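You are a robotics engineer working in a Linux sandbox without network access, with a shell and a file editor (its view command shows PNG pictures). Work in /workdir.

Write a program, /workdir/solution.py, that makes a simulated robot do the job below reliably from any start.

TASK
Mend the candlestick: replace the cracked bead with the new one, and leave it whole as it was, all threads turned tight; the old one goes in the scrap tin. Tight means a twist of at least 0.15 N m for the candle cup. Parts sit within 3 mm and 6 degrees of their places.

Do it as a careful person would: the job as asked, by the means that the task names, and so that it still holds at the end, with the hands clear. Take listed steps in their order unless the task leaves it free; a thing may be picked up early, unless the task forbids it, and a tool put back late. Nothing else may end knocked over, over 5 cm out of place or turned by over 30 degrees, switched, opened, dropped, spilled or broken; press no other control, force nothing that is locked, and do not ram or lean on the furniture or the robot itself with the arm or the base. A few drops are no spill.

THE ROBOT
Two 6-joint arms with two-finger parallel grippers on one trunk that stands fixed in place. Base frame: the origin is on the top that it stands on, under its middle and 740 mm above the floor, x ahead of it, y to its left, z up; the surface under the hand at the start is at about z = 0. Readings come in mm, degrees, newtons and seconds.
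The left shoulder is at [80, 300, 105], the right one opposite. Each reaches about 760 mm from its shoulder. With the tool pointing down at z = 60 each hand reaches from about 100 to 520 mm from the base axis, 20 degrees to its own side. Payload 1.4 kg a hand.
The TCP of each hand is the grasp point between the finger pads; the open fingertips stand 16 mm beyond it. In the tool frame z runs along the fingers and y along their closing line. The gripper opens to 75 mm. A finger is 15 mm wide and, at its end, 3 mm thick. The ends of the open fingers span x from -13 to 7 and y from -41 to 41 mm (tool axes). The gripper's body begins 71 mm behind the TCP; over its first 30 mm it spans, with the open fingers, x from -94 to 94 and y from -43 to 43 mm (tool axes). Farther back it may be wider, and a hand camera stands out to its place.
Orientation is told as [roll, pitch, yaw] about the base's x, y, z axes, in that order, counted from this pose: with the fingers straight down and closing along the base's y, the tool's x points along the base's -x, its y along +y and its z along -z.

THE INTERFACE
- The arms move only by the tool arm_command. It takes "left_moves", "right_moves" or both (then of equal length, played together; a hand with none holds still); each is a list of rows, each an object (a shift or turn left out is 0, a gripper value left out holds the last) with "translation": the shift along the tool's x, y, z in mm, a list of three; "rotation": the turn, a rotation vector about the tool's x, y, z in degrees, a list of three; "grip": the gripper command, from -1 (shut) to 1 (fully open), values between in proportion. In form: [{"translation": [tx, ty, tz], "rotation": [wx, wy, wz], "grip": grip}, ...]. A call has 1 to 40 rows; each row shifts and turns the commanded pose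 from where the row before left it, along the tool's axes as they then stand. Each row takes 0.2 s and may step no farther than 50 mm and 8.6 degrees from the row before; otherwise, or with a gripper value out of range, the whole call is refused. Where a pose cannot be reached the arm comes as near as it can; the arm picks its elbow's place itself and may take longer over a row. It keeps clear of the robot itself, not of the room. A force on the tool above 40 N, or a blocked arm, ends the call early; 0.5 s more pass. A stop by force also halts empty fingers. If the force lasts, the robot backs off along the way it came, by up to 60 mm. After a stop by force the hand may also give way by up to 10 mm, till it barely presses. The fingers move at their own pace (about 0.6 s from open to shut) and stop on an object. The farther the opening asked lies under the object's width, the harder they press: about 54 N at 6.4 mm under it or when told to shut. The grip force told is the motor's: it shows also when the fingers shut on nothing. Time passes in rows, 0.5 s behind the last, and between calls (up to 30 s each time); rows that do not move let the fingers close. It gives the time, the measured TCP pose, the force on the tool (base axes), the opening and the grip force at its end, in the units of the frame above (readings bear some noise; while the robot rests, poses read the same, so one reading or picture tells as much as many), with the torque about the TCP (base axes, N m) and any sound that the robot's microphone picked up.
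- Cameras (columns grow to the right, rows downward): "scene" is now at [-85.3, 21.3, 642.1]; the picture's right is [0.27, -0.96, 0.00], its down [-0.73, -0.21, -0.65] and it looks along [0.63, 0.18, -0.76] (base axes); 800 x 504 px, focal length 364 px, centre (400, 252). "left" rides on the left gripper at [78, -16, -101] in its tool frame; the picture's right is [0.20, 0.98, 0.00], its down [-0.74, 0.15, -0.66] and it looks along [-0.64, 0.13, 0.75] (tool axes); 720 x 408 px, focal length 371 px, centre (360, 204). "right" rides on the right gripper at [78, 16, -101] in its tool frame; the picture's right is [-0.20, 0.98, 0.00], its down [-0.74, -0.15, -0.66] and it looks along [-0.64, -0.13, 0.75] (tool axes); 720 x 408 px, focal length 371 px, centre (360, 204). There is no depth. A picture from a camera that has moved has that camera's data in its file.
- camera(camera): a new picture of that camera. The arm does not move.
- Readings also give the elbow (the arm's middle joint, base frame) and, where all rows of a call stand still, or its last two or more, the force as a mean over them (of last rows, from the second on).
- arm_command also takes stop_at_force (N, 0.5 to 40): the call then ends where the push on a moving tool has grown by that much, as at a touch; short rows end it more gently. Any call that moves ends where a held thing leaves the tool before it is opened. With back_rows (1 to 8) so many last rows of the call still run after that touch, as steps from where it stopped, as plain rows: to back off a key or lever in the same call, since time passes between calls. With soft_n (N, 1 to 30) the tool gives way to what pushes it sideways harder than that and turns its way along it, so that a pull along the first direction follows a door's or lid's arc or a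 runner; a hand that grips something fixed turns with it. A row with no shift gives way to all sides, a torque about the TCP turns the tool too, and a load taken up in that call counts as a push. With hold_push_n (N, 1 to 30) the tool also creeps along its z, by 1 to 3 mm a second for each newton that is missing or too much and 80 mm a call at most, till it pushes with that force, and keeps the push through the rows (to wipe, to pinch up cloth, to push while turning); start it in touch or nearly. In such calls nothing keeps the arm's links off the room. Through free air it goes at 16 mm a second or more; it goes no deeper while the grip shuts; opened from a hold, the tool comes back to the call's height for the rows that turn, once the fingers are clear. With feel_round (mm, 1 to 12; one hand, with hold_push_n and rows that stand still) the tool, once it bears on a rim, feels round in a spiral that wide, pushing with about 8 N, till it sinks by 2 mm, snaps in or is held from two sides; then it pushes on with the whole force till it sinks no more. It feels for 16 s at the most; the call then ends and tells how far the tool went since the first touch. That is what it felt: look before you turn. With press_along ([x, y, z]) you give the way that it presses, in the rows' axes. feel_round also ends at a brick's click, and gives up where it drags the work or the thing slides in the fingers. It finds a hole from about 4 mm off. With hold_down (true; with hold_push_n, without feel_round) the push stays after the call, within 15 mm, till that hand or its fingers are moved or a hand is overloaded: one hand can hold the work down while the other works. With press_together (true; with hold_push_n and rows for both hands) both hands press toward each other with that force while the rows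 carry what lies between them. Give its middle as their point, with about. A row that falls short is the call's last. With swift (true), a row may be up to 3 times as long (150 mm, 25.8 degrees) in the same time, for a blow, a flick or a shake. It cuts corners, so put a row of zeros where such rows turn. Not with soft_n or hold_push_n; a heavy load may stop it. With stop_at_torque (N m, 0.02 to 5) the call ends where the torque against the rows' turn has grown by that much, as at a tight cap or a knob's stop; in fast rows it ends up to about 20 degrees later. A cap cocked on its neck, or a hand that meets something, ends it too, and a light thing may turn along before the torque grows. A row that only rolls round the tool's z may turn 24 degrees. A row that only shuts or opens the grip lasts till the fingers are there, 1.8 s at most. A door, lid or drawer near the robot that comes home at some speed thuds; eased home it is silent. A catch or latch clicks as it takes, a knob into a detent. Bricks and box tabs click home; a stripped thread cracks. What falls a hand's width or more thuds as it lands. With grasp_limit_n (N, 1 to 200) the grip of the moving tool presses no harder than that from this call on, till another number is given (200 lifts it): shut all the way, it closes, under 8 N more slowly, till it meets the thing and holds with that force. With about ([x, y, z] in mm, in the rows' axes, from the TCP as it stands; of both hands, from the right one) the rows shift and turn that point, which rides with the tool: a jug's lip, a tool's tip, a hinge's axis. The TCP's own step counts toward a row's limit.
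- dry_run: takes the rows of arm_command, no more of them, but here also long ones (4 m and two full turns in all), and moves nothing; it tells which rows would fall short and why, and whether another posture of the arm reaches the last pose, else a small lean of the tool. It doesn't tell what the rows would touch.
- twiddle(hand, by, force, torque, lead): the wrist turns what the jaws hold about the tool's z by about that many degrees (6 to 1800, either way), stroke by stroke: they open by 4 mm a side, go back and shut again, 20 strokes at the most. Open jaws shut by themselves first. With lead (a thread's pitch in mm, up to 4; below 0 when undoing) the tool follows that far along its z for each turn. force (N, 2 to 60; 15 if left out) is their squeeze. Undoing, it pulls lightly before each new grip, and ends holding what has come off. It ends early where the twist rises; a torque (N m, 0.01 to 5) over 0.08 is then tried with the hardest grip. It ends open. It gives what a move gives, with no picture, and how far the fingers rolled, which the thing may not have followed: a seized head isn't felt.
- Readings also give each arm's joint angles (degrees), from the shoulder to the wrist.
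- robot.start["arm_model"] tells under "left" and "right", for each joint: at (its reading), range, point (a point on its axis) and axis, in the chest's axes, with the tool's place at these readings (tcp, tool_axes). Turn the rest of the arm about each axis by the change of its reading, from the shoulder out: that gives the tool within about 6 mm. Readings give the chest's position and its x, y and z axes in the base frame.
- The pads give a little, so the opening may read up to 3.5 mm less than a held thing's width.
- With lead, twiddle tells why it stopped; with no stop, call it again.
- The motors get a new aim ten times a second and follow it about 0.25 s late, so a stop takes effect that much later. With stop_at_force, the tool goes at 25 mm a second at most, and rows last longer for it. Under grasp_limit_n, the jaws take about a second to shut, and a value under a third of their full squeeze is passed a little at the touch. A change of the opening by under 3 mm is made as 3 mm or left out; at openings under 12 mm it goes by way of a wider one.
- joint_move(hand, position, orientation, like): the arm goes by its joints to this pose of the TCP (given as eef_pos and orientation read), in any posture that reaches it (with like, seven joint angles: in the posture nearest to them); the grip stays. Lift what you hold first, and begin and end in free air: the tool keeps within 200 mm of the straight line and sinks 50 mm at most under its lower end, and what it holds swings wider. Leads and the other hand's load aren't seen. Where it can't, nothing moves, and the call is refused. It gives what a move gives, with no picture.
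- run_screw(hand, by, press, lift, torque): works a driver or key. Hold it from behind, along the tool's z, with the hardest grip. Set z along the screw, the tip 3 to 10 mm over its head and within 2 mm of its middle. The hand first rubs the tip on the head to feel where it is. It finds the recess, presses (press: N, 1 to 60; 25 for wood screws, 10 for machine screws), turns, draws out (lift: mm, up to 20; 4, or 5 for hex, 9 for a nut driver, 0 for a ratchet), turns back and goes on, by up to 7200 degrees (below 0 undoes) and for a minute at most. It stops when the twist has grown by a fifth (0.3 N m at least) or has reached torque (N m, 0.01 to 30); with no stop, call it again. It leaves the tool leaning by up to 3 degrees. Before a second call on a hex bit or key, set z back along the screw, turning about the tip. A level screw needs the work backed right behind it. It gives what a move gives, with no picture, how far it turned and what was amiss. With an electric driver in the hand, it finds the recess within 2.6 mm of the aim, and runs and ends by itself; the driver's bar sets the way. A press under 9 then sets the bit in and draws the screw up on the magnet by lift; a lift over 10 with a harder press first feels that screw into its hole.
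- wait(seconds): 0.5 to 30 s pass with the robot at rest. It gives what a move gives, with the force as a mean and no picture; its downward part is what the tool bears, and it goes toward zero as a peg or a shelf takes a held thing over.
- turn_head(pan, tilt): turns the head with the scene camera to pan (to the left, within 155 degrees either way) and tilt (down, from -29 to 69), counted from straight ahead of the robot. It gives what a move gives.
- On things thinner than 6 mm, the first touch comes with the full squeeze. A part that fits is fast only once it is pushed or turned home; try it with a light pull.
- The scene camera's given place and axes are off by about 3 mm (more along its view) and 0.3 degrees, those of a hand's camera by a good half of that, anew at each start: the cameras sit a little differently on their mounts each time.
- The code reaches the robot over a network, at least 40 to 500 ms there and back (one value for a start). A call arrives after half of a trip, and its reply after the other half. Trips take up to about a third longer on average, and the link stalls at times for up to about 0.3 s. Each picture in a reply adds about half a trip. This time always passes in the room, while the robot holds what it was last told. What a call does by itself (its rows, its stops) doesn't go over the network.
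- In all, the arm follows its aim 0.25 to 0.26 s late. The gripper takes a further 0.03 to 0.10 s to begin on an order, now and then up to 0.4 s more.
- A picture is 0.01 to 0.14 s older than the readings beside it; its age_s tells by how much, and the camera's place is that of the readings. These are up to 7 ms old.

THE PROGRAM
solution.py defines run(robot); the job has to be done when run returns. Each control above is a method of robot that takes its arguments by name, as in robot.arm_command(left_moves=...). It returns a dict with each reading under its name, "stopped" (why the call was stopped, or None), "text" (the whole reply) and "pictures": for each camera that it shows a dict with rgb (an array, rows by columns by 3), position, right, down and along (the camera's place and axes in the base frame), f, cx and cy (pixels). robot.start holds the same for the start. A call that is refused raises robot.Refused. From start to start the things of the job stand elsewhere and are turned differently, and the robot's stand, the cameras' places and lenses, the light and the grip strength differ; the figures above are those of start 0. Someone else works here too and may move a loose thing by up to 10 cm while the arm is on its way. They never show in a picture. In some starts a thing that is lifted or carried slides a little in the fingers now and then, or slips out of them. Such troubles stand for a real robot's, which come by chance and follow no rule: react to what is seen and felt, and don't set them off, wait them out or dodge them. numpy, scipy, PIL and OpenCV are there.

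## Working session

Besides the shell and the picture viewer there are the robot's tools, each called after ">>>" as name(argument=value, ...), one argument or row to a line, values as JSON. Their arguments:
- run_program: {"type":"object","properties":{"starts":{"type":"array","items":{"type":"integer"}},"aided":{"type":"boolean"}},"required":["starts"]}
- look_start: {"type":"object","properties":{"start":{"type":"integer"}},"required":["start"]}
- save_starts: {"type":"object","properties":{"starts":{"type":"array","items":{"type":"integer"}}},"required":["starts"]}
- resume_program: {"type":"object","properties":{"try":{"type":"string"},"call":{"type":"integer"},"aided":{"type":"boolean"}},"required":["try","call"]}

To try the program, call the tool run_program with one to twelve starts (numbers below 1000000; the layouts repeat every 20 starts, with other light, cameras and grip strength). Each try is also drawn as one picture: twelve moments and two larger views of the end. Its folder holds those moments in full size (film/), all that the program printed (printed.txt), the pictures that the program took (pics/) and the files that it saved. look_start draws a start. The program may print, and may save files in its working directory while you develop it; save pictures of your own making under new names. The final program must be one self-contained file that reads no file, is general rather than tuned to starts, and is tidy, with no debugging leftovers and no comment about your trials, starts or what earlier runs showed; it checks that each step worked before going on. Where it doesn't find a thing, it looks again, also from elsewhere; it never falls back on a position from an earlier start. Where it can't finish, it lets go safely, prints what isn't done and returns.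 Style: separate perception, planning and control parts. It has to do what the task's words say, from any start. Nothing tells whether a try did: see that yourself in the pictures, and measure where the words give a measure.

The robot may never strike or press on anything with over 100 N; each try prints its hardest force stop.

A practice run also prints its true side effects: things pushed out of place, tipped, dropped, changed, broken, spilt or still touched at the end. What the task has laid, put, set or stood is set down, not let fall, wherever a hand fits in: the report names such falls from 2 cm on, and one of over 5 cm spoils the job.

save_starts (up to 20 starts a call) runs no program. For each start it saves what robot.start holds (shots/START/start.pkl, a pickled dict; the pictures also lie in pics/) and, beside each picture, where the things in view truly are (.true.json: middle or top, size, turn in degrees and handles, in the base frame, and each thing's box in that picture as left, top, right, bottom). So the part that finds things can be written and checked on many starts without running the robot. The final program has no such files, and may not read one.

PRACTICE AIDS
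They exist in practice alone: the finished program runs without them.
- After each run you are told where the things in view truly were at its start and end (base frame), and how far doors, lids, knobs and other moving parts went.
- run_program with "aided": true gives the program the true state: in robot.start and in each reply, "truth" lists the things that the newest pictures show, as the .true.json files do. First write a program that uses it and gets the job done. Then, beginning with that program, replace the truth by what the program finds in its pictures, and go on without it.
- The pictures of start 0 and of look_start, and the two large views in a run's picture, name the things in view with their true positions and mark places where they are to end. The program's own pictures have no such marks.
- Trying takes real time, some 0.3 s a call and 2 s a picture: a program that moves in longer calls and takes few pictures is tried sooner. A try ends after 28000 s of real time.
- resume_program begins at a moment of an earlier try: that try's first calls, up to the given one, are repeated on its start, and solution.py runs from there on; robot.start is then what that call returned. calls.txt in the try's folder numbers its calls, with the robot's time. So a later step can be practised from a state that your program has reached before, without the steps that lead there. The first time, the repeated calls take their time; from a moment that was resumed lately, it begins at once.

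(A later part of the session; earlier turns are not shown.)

```bash
cd /workdir; ls; ls dev dev/src dev/exp; wc -l dev/src/*.py; cat dev/mk.sh; cat dev/ed.py
```

```text
dev
pics
runs
shots
solution.py
start0
dev:
ba.py
ba2.py
base.py
e1.py
e2.py
ed.py
exp
fitm.py
fitm2.py
kin.py
lib.py
mk.sh
ov.py
plot.py
rec.py
sheet.py
sim.py
simall.sh
src
src_v1
t10.py
t11.py
t12.py
t13.py
t14.py
t15.py
t16.py
t17.py
t18.py
t19.py
t3.py
t4.py
t5.py
t6.py
t7.py
t8.py
t9.py
t_cal.py
t_tip.py
t_tip2.py
x.sh
x2.sh

dev/exp:
c2.py
common.py
e10.py
e11.py
e12.py
e13.py
e14.py
e15.py
e16.py
e17.py
e3.py
e4.py
e5.py
e6.py
e7.py
e8.py
e9.py
hand0.py
harness.py

dev/src:
10_geometry.py
15_parts.py
20_calibration.py
30_outlines.py
40_things.py
50_planning.py
60_arm.py
70_scout.py
80_job.py
  187 dev/src/10_geometry.py
   64 dev/src/15_parts.py
  294 dev/src/20_calibration.py
  113 dev/src/30_outlines.py
   95 dev/src/40_things.py
  280 dev/src/50_planning.py
  145 dev/src/60_arm.py
  175 dev/src/70_scout.py
  339 dev/src/80_job.py
 1692 total
#!/bin/bash
cd /workdir/dev; python - "$@" <<'P'
import sys,glob
open('../solution.py','w').write('\n\n'.join(open(f).read() for f in sorted(glob.glob('src/*.py')))+''.join(open(f).read() for f in sys.argv[1:]))
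P
def sub(f,a,b):
    f='/workdir/dev/src/'+f; s=open(f).read(); assert s.count(a)==1,(f,a,s.count(a)); open(f,'w').write(s.replace(a,b))
def between(f,a,b,new):
    f='/workdir/dev/src/'+f; s=open(f).read(); i=s.index(a); j=s.index(b,i) if b else len(s); open(f,'w').write(s[:i]+new+s[j:])
G,PA,CA,OU,TH,PL,AR,SC,JO='10_geometry.py 15_parts.py 20_calibration.py 30_outlines.py 40_things.py 50_planning.py 60_arm.py 70_scout.py 80_job.py'.split()
```

```bash
cd /workdir/dev/src; cat 0*.py 10_geometry.py 15_parts.py 20_calibration.py
```

```text
import copy
import itertools
from dataclasses import dataclass

import cv2
import numpy as np
from scipy import ndimage, sparse
from scipy.sparse.csgraph import dijkstra
from scipy.spatial.distance import cdist
from scipy.spatial.transform import Rotation

# ======================================================================================
# Geometry: poses are 4 x 4 matrices, lengths are in mm and angles in degrees.
# ======================================================================================

UP = np.array([0.0, 0.0, 1.0])
FINGERS_DOWN = np.diag([-1.0, 1.0, -1.0])


def rot(axis, angle):
    """Rotation matrix about the x (0), y (1) or z (2) axis."""
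    c, s = np.cos(np.radians(angle)), np.sin(np.radians(angle))
    i, j = (axis + 1) % 3, (axis + 2) % 3
    matrix = np.eye(3)
    matrix[i, i], matrix[i, j], matrix[j, i], matrix[j, j] = c, -s, s, c
    return matrix


def from_rotvec(vector):
    return Rotation.from_rotvec(vector, degrees=True).as_matrix()


def to_rotvec(matrix):
    return Rotation.from_matrix(matrix).as_rotvec(degrees=True)


def make_pose(position, axes=None):
    pose = np.eye(4)
    pose[:3, 3] = position
    if axes is not None:
        pose[:3, :3] = axes
    return pose


def inverse(pose):
    return make_pose(-pose[:3, :3].T @ pose[:3, 3], pose[:3, :3].T)


def apply(pose, points):
    return np.asarray(points, float) @ pose[:3, :3].T + pose[:3, 3]


def shifted(pose, shift):
    return make_pose(pose[:3, 3] + shift, pose[:3, :3])


def unit(vector):
    return vector / np.linalg.norm(vector, axis=-1, keepdims=True)


def heading_of(vector):
    return np.degrees(np.arctan2(vector[1], vector[0]))


def ahead(heading):
    """Level unit vector with this heading."""
    return rot(2, heading)[:, 0]


def at_height(point, z):
    return np.array([point[0], point[1], z], float)


def apart(first, second):
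    """Level distance between two points."""
    return np.hypot(first[0] - second[0], first[1] - second[1])


def crossing(points, directions):
    """The point nearest to all the lines that run through these points in these directions."""
    across = np.eye(3) - unit(directions)[:, :, None] * unit(directions)[:, None]
    return np.linalg.solve(across.sum(axis=0), np.einsum("nij,nj->i", across, points))


def leaning(heading, lean):
    """Tool axes with level jaws, the fingers leaning from straight down toward the heading."""
    return rot(2, heading) @ rot(1, -lean) @ FINGERS_DOWN


def blend(first, last, step, turn):
    """Poses on the straight way from first (left out) to last, step mm and turn degrees apart."""
    shift = last[:3, 3] - first[:3, 3]
    vector = to_rotvec(last[:3, :3] @ first[:3, :3].T)
    count = int(np.ceil(max(np.linalg.norm(shift) / step, np.linalg.norm(vector) / turn, 1e-6)))
    return [make_pose(first[:3, 3] + shift * t, from_rotvec(vector * t) @ first[:3, :3])
            for t in np.arange(1, count + 1) / count]


def read_tool_pose(reply, side):
    turn = Rotation.from_euler("xyz", reply[side + "_orientation"], degrees=True).as_matrix()
    return make_pose(reply[side + "_eef_pos"], turn @ FINGERS_DOWN)


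def read_camera_pose(picture):
    axes = np.array([picture["right"], picture["down"], picture["along"]]).T
    return make_pose(picture["position"], Rotation.from_matrix(axes).as_matrix())


class Kinematics:
    """One arm's chain, with the errors that lie between its motor readings and the true hand."""

    SHOULDER_OFFSET, UPPER_ARM, FOREARM, FOREARM_BEND, WRIST = 20.0, 264.06, 252.24, 13.75, 73.9
    TCP_FROM_WRIST = np.array([44.0, 0.0, 166.3])
    LINK_WEIGHTS = np.array([14.4, 9.6, 4.6, 11.3])            # N: upper arm, forearm, wrist, hand
    SAG = np.array([0.0, 0.045, 0.05, 0.15, 0.65, 0.0])        # degrees for each N m on a joint

    def __init__(self, side, start):
        model = start["arm_model"][side]
        self.sign = 1.0 if side == "left" else -1.0
        self.base = at_height(model["point"][0], start["chest position"][2])
        self.limits = np.delete(np.array(model["range"], float), 2, axis=0)
        self.told_mount = inverse(read_tool_pose(start, side)) @ read_camera_pose(start["pictures"][side])
        self.mount = self.told_mount.copy()
        self.zero_errors = np.zeros(6)
        self.base_error = np.zeros(3)

    def chain(self, q):
        """The ideal tool pose at these joint angles, with each joint's axis and a point on it."""
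        s = self.sign
        plane = rot(2, -s * q[0])
        shoulder = self.base + plane[:, 0] * self.SHOULDER_OFFSET
        elbow = shoulder + (plane @ rot(1, q[1]))[:, 2] * self.UPPER_ARM
        hinge = elbow + (plane @ rot(1, q[1] + q[2] - self.FOREARM_BEND))[:, 2] * self.FOREARM
        link = plane @ rot(1, q[1] + q[2] + q[3])
        wrist = hinge + link[:, 2] * self.WRIST
        tool = link @ rot(0, -s * (q[4] - 90)) @ rot(2, -s * q[5])
        axes = np.array([-s * UP, plane[:, 1], plane[:, 1], plane[:, 1], -s * link[:, 0], -s * tool[:, 2]])
        points = np.array([self.base, shoulder, elbow, hinge, wrist, wrist])
        return make_pose(wrist + tool @ self.TCP_FROM_WRIST, tool), axes, points

    def solve(self, pose):
        """The ideal joint angles for a tool pose; the arm is stretched where it is too far."""
        x, y, z = pose[:3, 3] - pose[:3, :3] @ self.TCP_FROM_WRIST - self.base
        bearing = heading_of((x, y))
        tool = rot(2, -bearing) @ pose[:3, :3]
        swing = np.degrees(np.arcsin(np.clip(tool[1, 2], -1, 1)))
        pitch = (np.degrees(np.arctan2(tool[0, 2], tool[2, 2])) + 60) % 360 - 60
        out = np.hypot(x, y) - self.SHOULDER_OFFSET - self.WRIST * np.sin(np.radians(pitch))
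        up = z - self.WRIST * np.cos(np.radians(pitch))
        a, b = self.UPPER_ARM, self.FOREARM
        bend = np.arccos(np.clip((out ** 2 + up ** 2 - a ** 2 - b ** 2) / (2 * a * b), -1, 1))
        shoulder = np.degrees(np.arctan2(out, up) - np.arctan2(b * np.sin(bend), a + b * np.cos(bend)))
        elbow = np.degrees(bend) + self.FOREARM_BEND
        roll = heading_of(((rot(1, pitch) @ rot(0, -swing)).T @ tool)[:, 0])
        s = self.sign
        return np.array([-s * bearing, shoulder, elbow, pitch - shoulder - elbow, 90 + s * swing, -s * roll])

    def weight_torques(self, q):
        pose, axes, points = self.chain(q)
        centres = np.vstack([(points[1:4] + points[2:5]) / 2, points[4] + 60 * pose[:3, 2]])
        torques = np.zeros(6)
        for joint in range(1, 5):
            lever = self.LINK_WEIGHTS[joint - 1:] @ (centres[joint - 1:] - points[joint]) / 1000
            torques[joint] = axes[joint, 1] * lever[0] - axes[joint, 0] * lever[1]
        return torques

    def link_angles(self, motors):
        return motors + self.zero_errors + self.SAG * self.weight_torques(motors)

    def true_pose(self, motors):
        return shifted(self.chain(self.link_angles(motors))[0], self.base_error)

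    def motors_for(self, true_pose):
        q = self.solve(shifted(true_pose, -self.base_error)) - self.zero_errors
        return q - self.SAG * self.weight_torques(q)

    def motors_at(self, picture):
        return self.solve(read_camera_pose(picture) @ inverse(self.told_mount))

    def slack(self, true_pose):
        """Degrees that the tightest joint has left at this pose; below 0 it is out of reach."""
        q = self.solve(shifted(true_pose, -self.base_error))
        stretch = q[2] - self.FOREARM_BEND - 15
        q -= self.zero_errors
        return min((q - self.limits[:, 0]).min(), (self.limits[:, 1] - q).min(), stretch)


# ======================================================================================
# The candlestick: each piece is a turned shape, given as (radius, height) from below.
# ======================================================================================


@dataclass(frozen=True, eq=False)
class Part:
    name: str
    flank: np.ndarray
    grip_height: float
    lean: float = 45.0            # of the fingers; a low part needs more, for the hand to clear the rod
    bore: float = 3.7             # radius of the opening in its top

    @property
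    def height(self):
        return self.flank[-1, 1]

    @property
    def radius(self):
        return self.flank[:, 0].max()

    @property
    def profile(self):
        return np.vstack([self.flank, (self.bore, self.height)])

    def middle(self, pose):
        return apply(pose, self.height / 2 * UP)


def bead_flank(radius, height, flat):
    angles = np.linspace(-1, 1, 9) * np.arccos(flat / radius)
    return np.c_[radius * np.cos(angles), height / 2 * (1 + np.sin(angles) / np.sin(angles[-1]))]


FOOT = np.array([(47, 0), (47, 4.5), (44, 7.5), (35, 13), (24, 18), (13.5, 22), (11.5, 25), (11.5, 33),
                 (13, 33.5), (13, 36)])
ROD_RADIUS, ROD_TOP = 3.0, 170.0
COLLAR_FLANK = np.array([(13.8, 0), (13.8, 12)])

OLD_BEAD = Part("cracked bead", bead_flank(18, 28, 11.3), 16, lean=51)
NEW_BEAD = Part("new bead", OLD_BEAD.flank, 16, lean=51)
LOWER_COLLAR = Part("lower collar", COLLAR_FLANK, 12)
BALUSTER = Part("baluster", np.array([(11.5, 0), (11.5, 3), (7.5, 6), (9, 12), (13, 22), (14.7, 29), (14.4, 34),
                                      (12.5, 38), (10, 40)]), 32)
UPPER_COLLAR = Part("upper collar", COLLAR_FLANK, 12)
RED_BEAD = Part("red bead", bead_flank(13.3, 20, 6.5), 13.5)
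DRIP_PAN = Part("drip pan", np.array([(11, 0), (12, 3), (27, 7.5), (27, 13.5)]), 13)
CUP = Part("candle cup", np.array([(10, 0), (10.5, 5), (14.7, 9), (14.7, 32), (16.8, 35), (16.8, 37.5)]), 34,
           bore=11.5)
ABOVE_BEAD = [LOWER_COLLAR, BALUSTER, UPPER_COLLAR, RED_BEAD, DRIP_PAN]
AS_FOUND, MENDED = [OLD_BEAD, *ABOVE_BEAD, CUP], [NEW_BEAD, *ABOVE_BEAD, CUP]
THREAD_TURNS, THREAD_PITCH = 4, 1.0


def stack_height(parts):
    """Height above the table of the top of these parts, threaded on the foot in this order."""
    return FOOT[-1, 1] + sum(part.height for part in parts)


def stack_profile(parts):
    pieces = [FOOT] + [part.flank + (0, stack_height(parts[:n])) for n, part in enumerate(parts)]
    top = stack_height(parts)
    rod = [(ROD_RADIUS, top), (ROD_RADIUS, ROD_TOP - 1.5), (ROD_RADIUS - 1.5, ROD_TOP), (0, ROD_TOP)]
    return np.vstack(pieces + [[(CUP.bore, top)] if CUP in parts else rod])
# ======================================================================================
# Perception, part 1: pictures, and the calibration of the arms on the printed leaflet.
# ======================================================================================

LEAFLET_ABOUT = np.array([555.0, 60.0, 130.0])    # only where the search for it begins


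class View:
    """A picture together with the pose of the camera that took it."""

    def __init__(self, picture, pose=None):
        self.rgb = np.ascontiguousarray(picture["rgb"], np.uint8)
        self.pose = read_camera_pose(picture) if pose is None else pose
        self.focal = picture["f"]
        self.centre = np.array([picture["cx"], picture["cy"]]) - 0.5
        self.size = np.array(self.rgb.shape[1::-1])

    @property
    def origin(self):
        return self.pose[:3, 3]

    def project(self, points):
        local = apply(inverse(self.pose), points)
        return self.centre + self.focal * local[..., :2] / np.maximum(local[..., 2:], 1.0)

    def rays(self, pixels):
        flat = (np.asarray(pixels, float) - self.centre) / self.focal
        return np.concatenate([flat, np.ones_like(flat[..., :1])], axis=-1) @ self.pose[:3, :3].T

    def on_level(self, pixels, z):
        rays = self.rays(pixels)
        return self.origin + rays * (z - self.origin[2]) / np.minimum(rays[..., 2:], -1e-3)

    def shows(self, pixels, margin=2):
        return np.all((pixels >= margin) & (pixels < self.size - margin), axis=-1)

    def homography(self, plane):
        """From the x, y of a plane, given as a pose whose axes may be scaled, to pixels."""
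        lens = np.array([[self.focal, 0, self.centre[0]], [0, self.focal, self.centre[1]], [0, 0, 1]])
        return lens @ (inverse(self.pose) @ plane)[:3][:, [0, 1, 3]]


def map_points(homography, points):
    mapped = np.c_[points, np.ones(len(points))] @ homography.T
    return mapped[:, :2] / mapped[:, 2:]


class Calibration:
    """Bundle adjustment of both arms' errors on the print of the leaflet, which is flat.

    The leaflet's pose has x to its right, y down its face and z into it.
    """

    SCALE = 1.4                                   # px for each mm of a straightened picture
    PATCH, SEARCH = 12, 6
    PLAY = np.array([0.06, 0.03, 0.03, 0.04, 0.1, 0.05])
    ARM_PRIOR = np.array([3, 1, 1, 5, 5, 5] + [15, 15, 8] + [0.5] * 3 + [0.2] * 3, float)
    SCENE_PRIOR = np.array([3, 3, 3, 0.3, 0.3, 0.3])
    OPEN_FINGERTIPS = np.array([[5.5, -39, 14.7], [5.5, 39, 14.7]])

    def __init__(self, arms, scene_picture):
        self.arms = arms
        self.scene = View(scene_picture)
        self.told_scene = self.scene.pose.copy()
        self.shots = []
        self.play = np.zeros((0, 6))
        self.mounts = {side: arm.told_mount for side, arm in arms.items()}
        self.errors = {side: np.zeros(15) for side in arms}
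        self.scene_error = np.zeros(6)
        face = rot(1, 30) @ np.array([[0, 0, 1], [-1, 0, 0], [0, -1, 0.0]])
        self.leaflet = make_pose(LEAFLET_ABOUT, face)
        self.marks = np.zeros((0, 2))

    def add(self, side, motors, picture):
        self.shots.append((side, motors, View(picture)))
        self.play = np.vstack([self.play, np.zeros(6)])
        self._pose_views()

    def views(self):
        return [view for _, _, view in self.shots] + [self.scene]

    def locate_cameras(self):
        """Places each hand's camera by the fingertips, which stand still in all its pictures."""
        for side, arm in self.arms.items():
            views = [view for shot_side, _, view in self.shots if shot_side == side]
            red = cv2.GaussianBlur(np.median([view.rgb[..., 0] for view in views], axis=0), (0, 0), 0.7)
            view = copy.copy(views[0])
            view.pose = arm.told_mount
            tips = [dark_tip(red, pixel) for pixel in view.project(self.OPEN_FINGERTIPS)]
            place = crossing(self.OPEN_FINGERTIPS, view.rays(tips))
            if np.linalg.norm(place - view.origin) < 8:
                self.mounts[side] = make_pose(place, view.pose[:3, :3])
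        self._pose_views()

    def locate_leaflet(self):
        """A first fit, on features that the hands' pictures share with the scene picture."""
        half_size = np.array([520, 260])
        sift = cv2.SIFT_create(contrastThreshold=0.02)
        features = []
        for view in self.views():
            grey, usable, to_view = self._straighten(view, half_size, 1.0)
            keys, codes = sift.detectAndCompute(grey, usable)
            features.append((np.float32([key.pt for key in keys]), codes, to_view))
        places, codes, to_scene = features.pop()
        sightings = []
        for index, (own_places, own_codes, to_view) in enumerate(features):
            if len(own_places) < 10 or len(places) < 10:
                continue
            pairs = np.array([(best.queryIdx, best.trainIdx) for best, second
                              in cv2.BFMatcher().knnMatch(codes, own_codes, 2)
                              if best.distance < 0.8 * second.distance])
            if len(pairs) < 12:
                continue
            _, agree = cv2.findHomography(places[pairs[:, 0]], own_places[pairs[:, 1]], cv2.RANSAC, 3.0)
            if agree is not None and agree.sum() >= 12:
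                pairs = pairs[agree[:, 0] > 0]
                pixels = map_points(to_view, own_places[pairs[:, 1]])
                sightings += [(index, mark, *pixel) for mark, pixel in zip(pairs[:, 0], pixels)]
        if len({sighting[0] for sighting in sightings}) < 3:
            return False
        sightings = np.array(sightings)
        used, sightings[:, 1] = np.unique(sightings[:, 1].astype(int), return_inverse=True)
        in_scene = np.c_[np.full(len(used), len(self.shots)), np.arange(len(used)),
                         map_points(to_scene, places[used])]
        self.marks = places[used].astype(float) - half_size
        self._adjust(np.vstack([sightings, in_scene]), noise=0.7, rounds=14)
        middle = np.percentile(self.marks, [3, 97], axis=0).mean(axis=0)
        self.leaflet = self.leaflet @ make_pose([*middle, 0])
        self.marks -= middle
        return True

    def refine(self):
        """A fine fit on patches of print; gives how many pictures of each hand agree with it."""
        half_size = np.array([230, 170])
        flats = [self._straighten(view, half_size, self.SCALE) for view in self.views()]
        details = [self._detail(grey) for grey, _, _ in flats]
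        weights = np.array([usable for _, usable, _ in flats], np.float32)
        template = (np.array(details) * weights).sum(axis=0) / np.maximum(weights.sum(axis=0), 1)
        edge = self.PATCH + self.SEARCH
        inner = np.zeros(template.shape, np.uint8)
        inner[edge:-edge, edge:-edge] = weights.sum(axis=0)[edge:-edge, edge:-edge] >= 3
        corners = cv2.goodFeaturesToTrack(template, 180, 0.02, 14, mask=inner, blockSize=7)
        if corners is None:
            return {side: 0 for side in self.arms}
        corners = corners[:, 0].round().astype(int)
        sightings = []
        for index, ((_, usable, to_view), detail) in enumerate(zip(flats, details)):
            for mark, corner in enumerate(corners):
                place = self._match_patch(template, detail, usable, corner)
                if place is not None:
                    sightings.append((index, mark, *map_points(to_view, place[None])[0]))
        sightings = np.array(sightings)
        self.marks = corners / self.SCALE - half_size
        misses = self._adjust(sightings, noise=0.2, rounds=6)
        counts = np.bincount(sightings[misses < 0.5, 0].astype(int), minlength=len(flats))
        return {side: sum(count >= 25 for count, shot in zip(counts, self.shots) if shot[0] == side)
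                for side in self.arms}

    def scene_view(self, picture):
        """A scene picture, with the camera's place corrected as it was for the calibration."""
        return View(picture, read_camera_pose(picture) @ inverse(self.told_scene) @ self.scene.pose)

    def lower_world(self, height):
        """Shifts all that was calibrated, so that a level at this height comes to z = 0."""
        for errors in self.errors.values():
            errors[8] -= height
        self.scene_error[:3] -= height * self.told_scene[2, :3]
        self.leaflet = shifted(self.leaflet, -height * UP)
        self._pose_views()

    def _straighten(self, view, half_size, scale):
        """The picture as seen square on the leaflet, where it is usable, and the way back."""
        plane = self.leaflet @ make_pose([*-half_size, 0], np.eye(3) / scale)
        to_view, size = view.homography(plane), tuple(int(n) for n in 2 * half_size * scale)
        grey = cv2.warpPerspective(cv2.cvtColor(view.rgb, cv2.COLOR_RGB2GRAY), to_view, size,
                                   flags=cv2.WARP_INVERSE_MAP | cv2.INTER_CUBIC)
        block = np.ones((int(11 * scale),) * 2, np.uint8)
        dark = cv2.GaussianBlur(grey, (0, 0), 2) < 0.35 * np.percentile(view.rgb, 90)
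        hidden = cv2.dilate(cv2.morphologyEx(dark.astype(np.uint8), cv2.MORPH_OPEN, block), block)
        return grey, 1 - hidden, to_view

    @staticmethod
    def _detail(grey):
        grey = grey.astype(np.float32) + 5
        return cv2.GaussianBlur(grey, (0, 0), 0.8) / cv2.GaussianBlur(grey, (0, 0), 6)

    def _match_patch(self, template, detail, usable, corner):
        (x, y), r, w = corner, self.PATCH, self.PATCH + self.SEARCH
        window = np.s_[y - w:y + w + 1, x - w:x + w + 1]
        if not usable[window].all():
            return None
        score = cv2.matchTemplate(detail[window], template[y - r:y + r + 1, x - r:x + r + 1],
                                  cv2.TM_CCOEFF_NORMED)
        row, column = np.unravel_index(score.argmax(), score.shape)
        if score[row, column] < 0.7 or not 0 < min(row, column) <= max(row, column) < 2 * self.SEARCH:
            return None
        fine = [peak_shift(*score[row, column - 1:column + 2]), peak_shift(*score[row - 1:row + 2, column])]
        return corner + np.array([column, row]) - self.SEARCH + fine

    def _pose_views(self):
        """Sets each camera by the present estimate.

        Gives for each view the unknowns that it hangs on, and the shift and turn they give it.
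        """
        first = {side: 15 * n for n, side in enumerate(self.arms)}
        for side, arm in self.arms.items():
            errors = self.errors[side]
            arm.zero_errors, arm.base_error = errors[:6], errors[6:9]
            arm.mount = self.mounts[side] @ make_pose(errors[9:12], from_rotvec(errors[12:]))
        links = []
        for index, (side, motors, view) in enumerate(self.shots):
            arm = self.arms[side]
            tool, axes, points = arm.chain(arm.link_angles(motors) + self.play[index])
            view.pose = shifted(tool, arm.base_error) @ arm.mount
            turns = np.radians(axes)
            joints = np.c_[np.cross(turns, view.origin - arm.base_error - points), turns].T
            effect = np.hstack([joints, np.eye(6, 3), own_motion(view.pose), joints])
            links.append((np.r_[first[side] + np.arange(15), 36 + 6 * index + np.arange(6)], effect))
        self.scene.pose = self.told_scene @ make_pose(self.scene_error[:3], from_rotvec(self.scene_error[3:]))
        return links + [(30 + np.arange(6), own_motion(self.scene.pose))]

    def _adjust(self, sightings, noise, rounds):
        """Gauss-Newton on rows of (view, mark, column, row); gives each row's miss in pixels."""
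        priors = np.r_[self.ARM_PRIOR, self.ARM_PRIOR, self.SCENE_PRIOR, np.tile(self.PLAY, len(self.shots))]
        plane_at, marks_at = len(priors), len(priors) + 3
        stiffness = np.r_[priors ** -2.0, 1e-4, 1e-2, 1e-2, np.full(self.marks.size, 1e-4)]
        misses = np.zeros(len(sightings))
        for count in range(rounds):
            state = np.r_[np.concatenate(list(self.errors.values())), self.scene_error, self.play.ravel()]
            normal, slope = np.diag(stiffness), np.zeros(len(stiffness))
            slope[:plane_at] = state * stiffness[:plane_at]
            trust = noise * max(2.0, 4.0 ** (rounds / 2 - count))
            for index, (view, (columns, effect)) in enumerate(zip(self.views(), self._pose_views())):
                rows = np.flatnonzero(sightings[:, 0] == index)
                marks = sightings[rows, 1].astype(int)
                flat = self.marks[marks]
                points = apply(self.leaflet, np.c_[flat, np.zeros(len(flat))])
                miss = view.project(points) - sightings[rows, 2:]
                misses[rows] = np.linalg.norm(miss, axis=1)
                by_point = pixel_slopes(view, points)
                by_camera = np.concatenate([-by_point, np.cross(by_point, (points - view.origin)[:, None])], 2)
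                by_leaflet = by_point @ self.leaflet[:3, :3]
                lift = np.c_[np.ones(len(flat)), np.radians(flat[:, 1]), -np.radians(flat[:, 0])]
                values = np.concatenate([by_camera @ effect, by_leaflet[..., 2:] * lift[:, None],
                                         by_leaflet[..., :2]], axis=2)
                where = np.c_[np.tile(np.r_[columns, plane_at + np.arange(3)], (len(marks), 1)),
                              marks_at + 2 * marks, marks_at + 2 * marks + 1]
                root = 1 / noise / np.sqrt(1 + (misses[rows] / trust) ** 2)
                jacobian = sparse.csr_matrix(
                    ((values * root[:, None, None]).ravel(), np.repeat(where, 2, axis=0).ravel(),
                     np.arange(2 * len(marks) + 1) * where.shape[1]), shape=(2 * len(marks), len(slope)))
                normal += (jacobian.T @ jacobian).toarray()
                slope += jacobian.T @ (miss * root[:, None]).ravel()
            step = -np.linalg.solve(normal, slope)
            state += step[:plane_at]
            self.errors = dict(zip(self.arms, state[:30].reshape(2, 15)))
            self.scene_error, self.play = state[30:36], state[36:].reshape(-1, 6)
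            depth, *tilts = step[plane_at:marks_at]
            self.leaflet = self.leaflet @ make_pose([0, 0, depth], from_rotvec([*tilts, 0]))
            self.marks = self.marks + step[marks_at:].reshape(-1, 2)
        self._pose_views()
        return misses


def dark_tip(grey, near):
    """The topmost point of the dark wedge at this pixel."""
    x, y = near.round().astype(int) - 25
    window = cv2.resize(grey[y:y + 50, x:x + 50], None, fx=8, fy=8, interpolation=cv2.INTER_CUBIC)
    labels, _ = ndimage.label(window <= np.percentile(window, [3, 70]).mean())
    rows, columns = np.nonzero(labels == np.bincount(labels[labels > 0]).argmax())
    return (np.array([columns[rows < rows.min() + 24].mean(), rows.min()]) + 0.5) / 8 - 0.5 + (x, y)


def own_motion(pose):
    """Shift (mm) and turn (radians) in the base's axes for unit steps along a pose's own axes."""
    motion = np.zeros((6, 6))
    motion[:3, :3], motion[3:, 3:] = pose[:3, :3], np.radians(pose[:3, :3])
    return motion


def pixel_slopes(view, points):
    """How each point's pixel moves as the point moves: one 2 x 3 matrix a point."""
    local = apply(inverse(view.pose), points)
    slopes = np.zeros((len(local), 2, 3))
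    slopes[:, 0, 0] = slopes[:, 1, 1] = 1
    slopes[:, :, 2] = -local[:, :2] / local[:, 2:]
    return view.focal / local[:, 2, None, None] * slopes @ view.pose[:3, :3].T


def peak_shift(before, top, after):
    """Where the parabola through three evenly spaced values peaks, counted from the middle one."""
    return 0.5 * (before - after) / np.minimum(before - 2 * top + after, -1e-9)

cat: '0*.py': No such file or directory
```

```bash
cd /workdir/dev/src; cat 30_outlines.py 40_things.py
```

```text
# ======================================================================================
# Perception, part 2: fitting the outline of a turned shape to the edges in pictures.
# ======================================================================================


def outline(profile, eye, spacing=1.5):
    """The edges that an eye sees of a turned shape: points and directions, in the shape's frame."""
    profile = profile[np.r_[True, np.linalg.norm(np.diff(profile, axis=0), axis=1) > 1e-6]]
    steps = np.diff(profile, axis=0)
    normals = unit(steps)[:, ::-1] * (1, -1)
    distance, bearing = np.hypot(eye[0], eye[1]), np.arctan2(eye[1], eye[0])
    # A band between two corners faces the eye where  across * cos(angle from the eye) > rise.
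    across = normals[:, 0] * distance
    rise = normals[:, 0] * profile[:-1, 0] + normals[:, 1] * (profile[:-1, 1] - eye[2])
    rows = []                                     # radius, height, angle, and the edge's direction
    for n, (radius, height) in enumerate(profile):
        angles = np.linspace(-np.pi, np.pi, int(2 * np.pi * radius / spacing), endpoint=False)
        bands = slice(max(n - 1, 0), n + 1)
        facing = across[bands, None] * np.cos(angles) > rise[bands, None]
        sharp = len(facing) == 1 or normals[n - 1] @ normals[n] < 0.72
        rows += [(radius, height, angle, 0, 1, 0) for angle in angles[facing.any(0) & (sharp | ~facing.all(0))]]
    for n in np.flatnonzero(np.abs(rise) < across):
        count = max(1, round(np.linalg.norm(steps[n]) / spacing))
        rows += [(*(profile[n] + steps[n] * (k + 0.5) / count), side * np.arccos(rise[n] / across[n]),
                  steps[n, 0], 0, steps[n, 1]) for k in range(count) for side in (-1, 1)]
    radius, height, angle, outward, around, upward = np.array(rows).T
    c, s = np.cos(angle + bearing), np.sin(angle + bearing)
    points = np.c_[radius * c, radius * s, height]
    directions = unit(np.c_[outward * c - around * s, outward * s + around * c, upward])
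    way = points[:, None] + unit(eye - points)[:, None] * np.geomspace(1.5, 120, 36)[:, None]
    reach = np.interp(way[..., 2], profile[:, 1] + 1e-6 * np.arange(len(profile)), profile[:, 0], 0, 0)
    seen = np.all(np.hypot(way[..., 0], way[..., 1]) > reach - 0.4, axis=1)
    return points[seen], directions[seen]


class Edges:
    """The colour edges of one view, at several sharpnesses."""

    def __init__(self, view, hidden=None):
        self.view = view
        self.hidden = np.zeros(view.rgb.shape[:2], bool) if hidden is None else hidden
        self.tensors = {}

    def _tensor(self, blur):
        if blur not in self.tensors:
            light = self.view.rgb.astype(np.float32)
            light = np.log(cv2.GaussianBlur(light, (0, 0), blur) + 0.25 * light.mean())
            light = light - 0.6 * light.mean(axis=2, keepdims=True)
            x, y = (cv2.Sobel(light, cv2.CV_32F, n, 1 - n, ksize=1) * np.hypot(blur, 1.0) for n in (1, 0))
            tensor = np.dstack([(x * x).sum(2), (x * y).sum(2), (y * y).sum(2)])
            tensor[self.hidden] = 0
            self.tensors[blur] = tensor
        return self.tensors[blur]

    def sees(self, points):
        pixels = np.float32(self.view.project(points))[None]
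        return cv2.remap(np.uint8(~self.hidden), pixels, None, cv2.INTER_NEAREST)[0] > 0

    def support(self, points, directions, motions, blur):
        """For each rigid motion of the edge points, how well each lies on an edge that runs its way."""
        along = unit(np.einsum("nij,nj->ni", pixel_slopes(self.view, points), directions)).astype(np.float32)
        to_camera = (inverse(self.view.pose) @ motions)[:, :3].astype(np.float32)
        local = to_camera[..., :3] @ points.T.astype(np.float32) + to_camera[..., 3:]
        flat = self.view.focal * local[:, :2] / np.maximum(local[:, 2:], 1)
        columns, rows = (np.float32(flat[:, n] + self.view.centre[n]) for n in (0, 1))
        xx, xy, yy = np.moveaxis(cv2.remap(self._tensor(blur), columns, rows, cv2.INTER_LINEAR), 2, 0)
        lengthwise = xx * along[:, 0] ** 2 + 2 * xy * along[:, 0] * along[:, 1] + yy * along[:, 1] ** 2
        crosswise = xx + yy - 2 * lengthwise
        return crosswise / (xx + yy + 0.05 * np.sqrt(xx + yy) + 0.03 ** 2)


def outline_support(profile, pose, edges, motions, blur_mm):
    """Mean support of what the views see of a shape's outline, for each motion along its own axes."""
    total, count = np.zeros(len(motions)), 0
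    for view_edges in edges:
        eye = apply(inverse(pose), view_edges.view.origin)
        points, directions = outline(profile, eye, max(1.2, blur_mm))
        pixels = blur_mm * view_edges.view.focal / np.linalg.norm(eye)
        blur = 0.8 * 1.6 ** np.clip(round(np.log(pixels / 0.8) / np.log(1.6)), 0, 4)
        total += view_edges.support(apply(pose, points), directions @ pose[:3, :3].T,
                                    pose @ motions @ inverse(pose), blur).sum(axis=1)
        count += len(points) * max(view_edges.sees(apply(pose, points)).mean(), 0.3)
    return total / count


def fit_outline(profile, pose, edges, reach, tilt=0.0, finest=0.2):
    """The pose of a shape that fits the views best, and how well (0 to 1).

    It is sought within reach (mm along the pose's x, y, z) and tilt (degrees about its y).
    """
    spans = np.array([*reach, tilt / 4], float)
    step, best = np.clip(spans.max() / 6, 0.5, 3.0), np.zeros(4)
    ranges = [np.arange(-(span // step), span // step + 1) * step for span in spans]
    middle = np.array([0, 0, profile[-1, 1] / 2])
    while True:
        offsets = np.array(list(itertools.product(*ranges)))
        motions = np.tile(np.eye(4), (len(offsets), 1, 1))
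        motions[:, :3, :3] = from_rotvec(offsets[:, 3:] * [0, 4, 0])
        motions[:, :3, 3] = offsets[:, :3] + middle - motions[:, :3, :3] @ middle
        scores = outline_support(profile, pose, edges, motions, 0.7 * step)
        pose, best = pose @ motions[scores.argmax()], best + offsets[scores.argmax()]
        if step <= finest:
            return pose, scores.max()
        step /= 2
        ranges = [[k * step for k in range(-3, 4) if abs(at + k * step) <= span] for at, span in zip(best, spans)]


def sight(profile, pose, edges, reach, tilt=0.0):
    """Like fit_outline in one view: reach is across it, along it and up, and tilt is as it shows."""
    away = -apply(inverse(pose), edges.view.origin)
    spin = make_pose(np.zeros(3), rot(2, heading_of(away) - 90))
    fitted, score = fit_outline(profile, pose @ spin, [edges], reach, tilt)
    return fitted @ inverse(spin), score
# ======================================================================================
# Perception, part 3: finding things on the table.
# ======================================================================================

LEAFLET_HALF_SIZE = np.array([235.0, 170.0])
WORK_AREA = [np.array([x, y, 0.0]) for x in range(110, 480, 90) for y in range(-160, 320, 90)]


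def covered_by(view, spheres):
    """Mask of the pixels that these spheres (rows of x, y, z, radius) cover."""
    mask = np.zeros(view.rgb.shape[:2], np.uint8)
    depths = apply(inverse(view.pose), spheres[:, :3])[:, 2]
    for pixel, depth, radius in zip(view.project(spheres[:, :3]), depths, spheres[:, 3]):
        if depth > radius + 45:
            cv2.circle(mask, tuple(int(n) for n in pixel), int(1.2 * view.focal * radius / depth), 1, -1)
    return mask > 0


def search_outline(profile, edges, places, reach):
    """The best fit of an upright shape within reach (mm) of any of these places."""
    fits = [fit_outline(profile, make_pose(place), edges, (reach, reach, 0), finest=1.5) for place in places]
    return max(fits, key=lambda fit: fit[1])


def sits_on_rod(part, seat, edges):
    """Whether the views show this part at this place, rather than bare rod."""
    length = min(part.height, ROD_TOP - seat[2])
    rod = np.array([(ROD_RADIUS, 0), (ROD_RADIUS, length)])
    scores = [fit_outline(shape, make_pose(seat), edges, (1, 1, 1), finest=0.5)[1] for shape in (part.profile, rod)]
    return scores[0] > scores[1]


def colour_mask(view, colour):
    red, green, blue = np.moveaxis(cv2.GaussianBlur(view.rgb, (0, 0), 1).astype(np.float32), 2, 0)
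    mask = red > 2.2 * green + 8 if colour == "red" else green > 1.15 * np.maximum(red, blue) + 6
    return cv2.morphologyEx(mask.astype(np.uint8), cv2.MORPH_CLOSE, np.ones((5, 5), np.uint8))


def shows_tin(edges, place):
    """Whether all that can be seen round this place is the tin's red floor."""
    points = np.array([place + radius * ahead(angle) for radius in (12, 24, 36) for angle in range(0, 360, 15)])
    columns, rows = edges.view.project(points[edges.sees(points)]).round().astype(int).T
    return len(rows) > 15 and colour_mask(edges.view, "red")[rows, columns].mean() > 0.8


def coloured_blobs(view, colour, height, leaflet):
    """Places and areas (square mm) of the red or green patches, taken to lie at this height."""
    blobs = []
    for contour in cv2.findContours(colour_mask(view, colour), cv2.RETR_EXTERNAL, cv2.CHAIN_APPROX_SIMPLE)[0]:
        pixels = cv2.convexHull(contour)[:, 0]
        moments = cv2.moments(np.float32(view.on_level(pixels, height)[:, :2]))
        if moments["m00"] > 100 and view.shows(pixels).all():
            place = np.array([moments["m10"], moments["m01"], 0]) / moments["m00"] + height * UP
            if np.linalg.norm(place) < 800 and not behind_leaflet(view.origin, place, leaflet):
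                blobs.append((at_height(place, 0), moments["m00"]))
    return sorted(blobs, key=lambda blob: -blob[1])


def behind_leaflet(eye, point, leaflet):
    first, last = apply(inverse(leaflet), [eye, point])
    if not first[2] < 0 < last[2]:
        return False
    return np.all(np.abs(first + (last - first) * first[2] / (first[2] - last[2]))[:2] < LEAFLET_HALF_SIZE)


def find_tin(view, leaflet):
    return next((place for place, area in coloured_blobs(view, "red", 15, leaflet) if 7500 < area < 16000), None)


def find_green_beads(view, leaflet, height=20):
    return [place for place, area in coloured_blobs(view, "green", height, leaflet) if 850 < area < 4000]


class Tabletop:
    """Where the bare wood of the table has been seen."""

    CELL, CORNER, CELLS = 5.0, np.array([-100.0, -700.0]), (160, 280)

    def __init__(self):
        self.bare = np.zeros(self.CELLS, bool)
        self.points = np.dstack([*(np.indices(self.CELLS) * self.CELL + self.CORNER[:, None, None]),
                                 np.zeros(self.CELLS)])

    def add(self, view):
        pixels = np.float32(view.project(self.points))
        colour = np.log(cv2.remap(cv2.GaussianBlur(view.rgb, (0, 0), 1.5), pixels, None, cv2.INTER_LINEAR) + 4.0)
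        warmth, greenness = colour[..., 0] - colour[..., 2], colour[..., 1] - colour[..., ::2].mean(axis=2)
        middle = view.shows(pixels) & (np.linalg.norm(self.points - (200, 0, 0), axis=2) < 200)
        usual = np.median(warmth[middle])
        self.bare |= (view.shows(pixels) & (np.abs(warmth - usual - 0.1) < 0.32)
                      & (np.abs(greenness - np.median(greenness[middle])) < 0.1))

    def is_bare(self, place, radius):
        near = np.linalg.norm(self.points[..., :2] - place[:2], axis=2) < radius
        return self.bare[near].sum() > 0.96 * np.pi * (radius / self.CELL) ** 2
```

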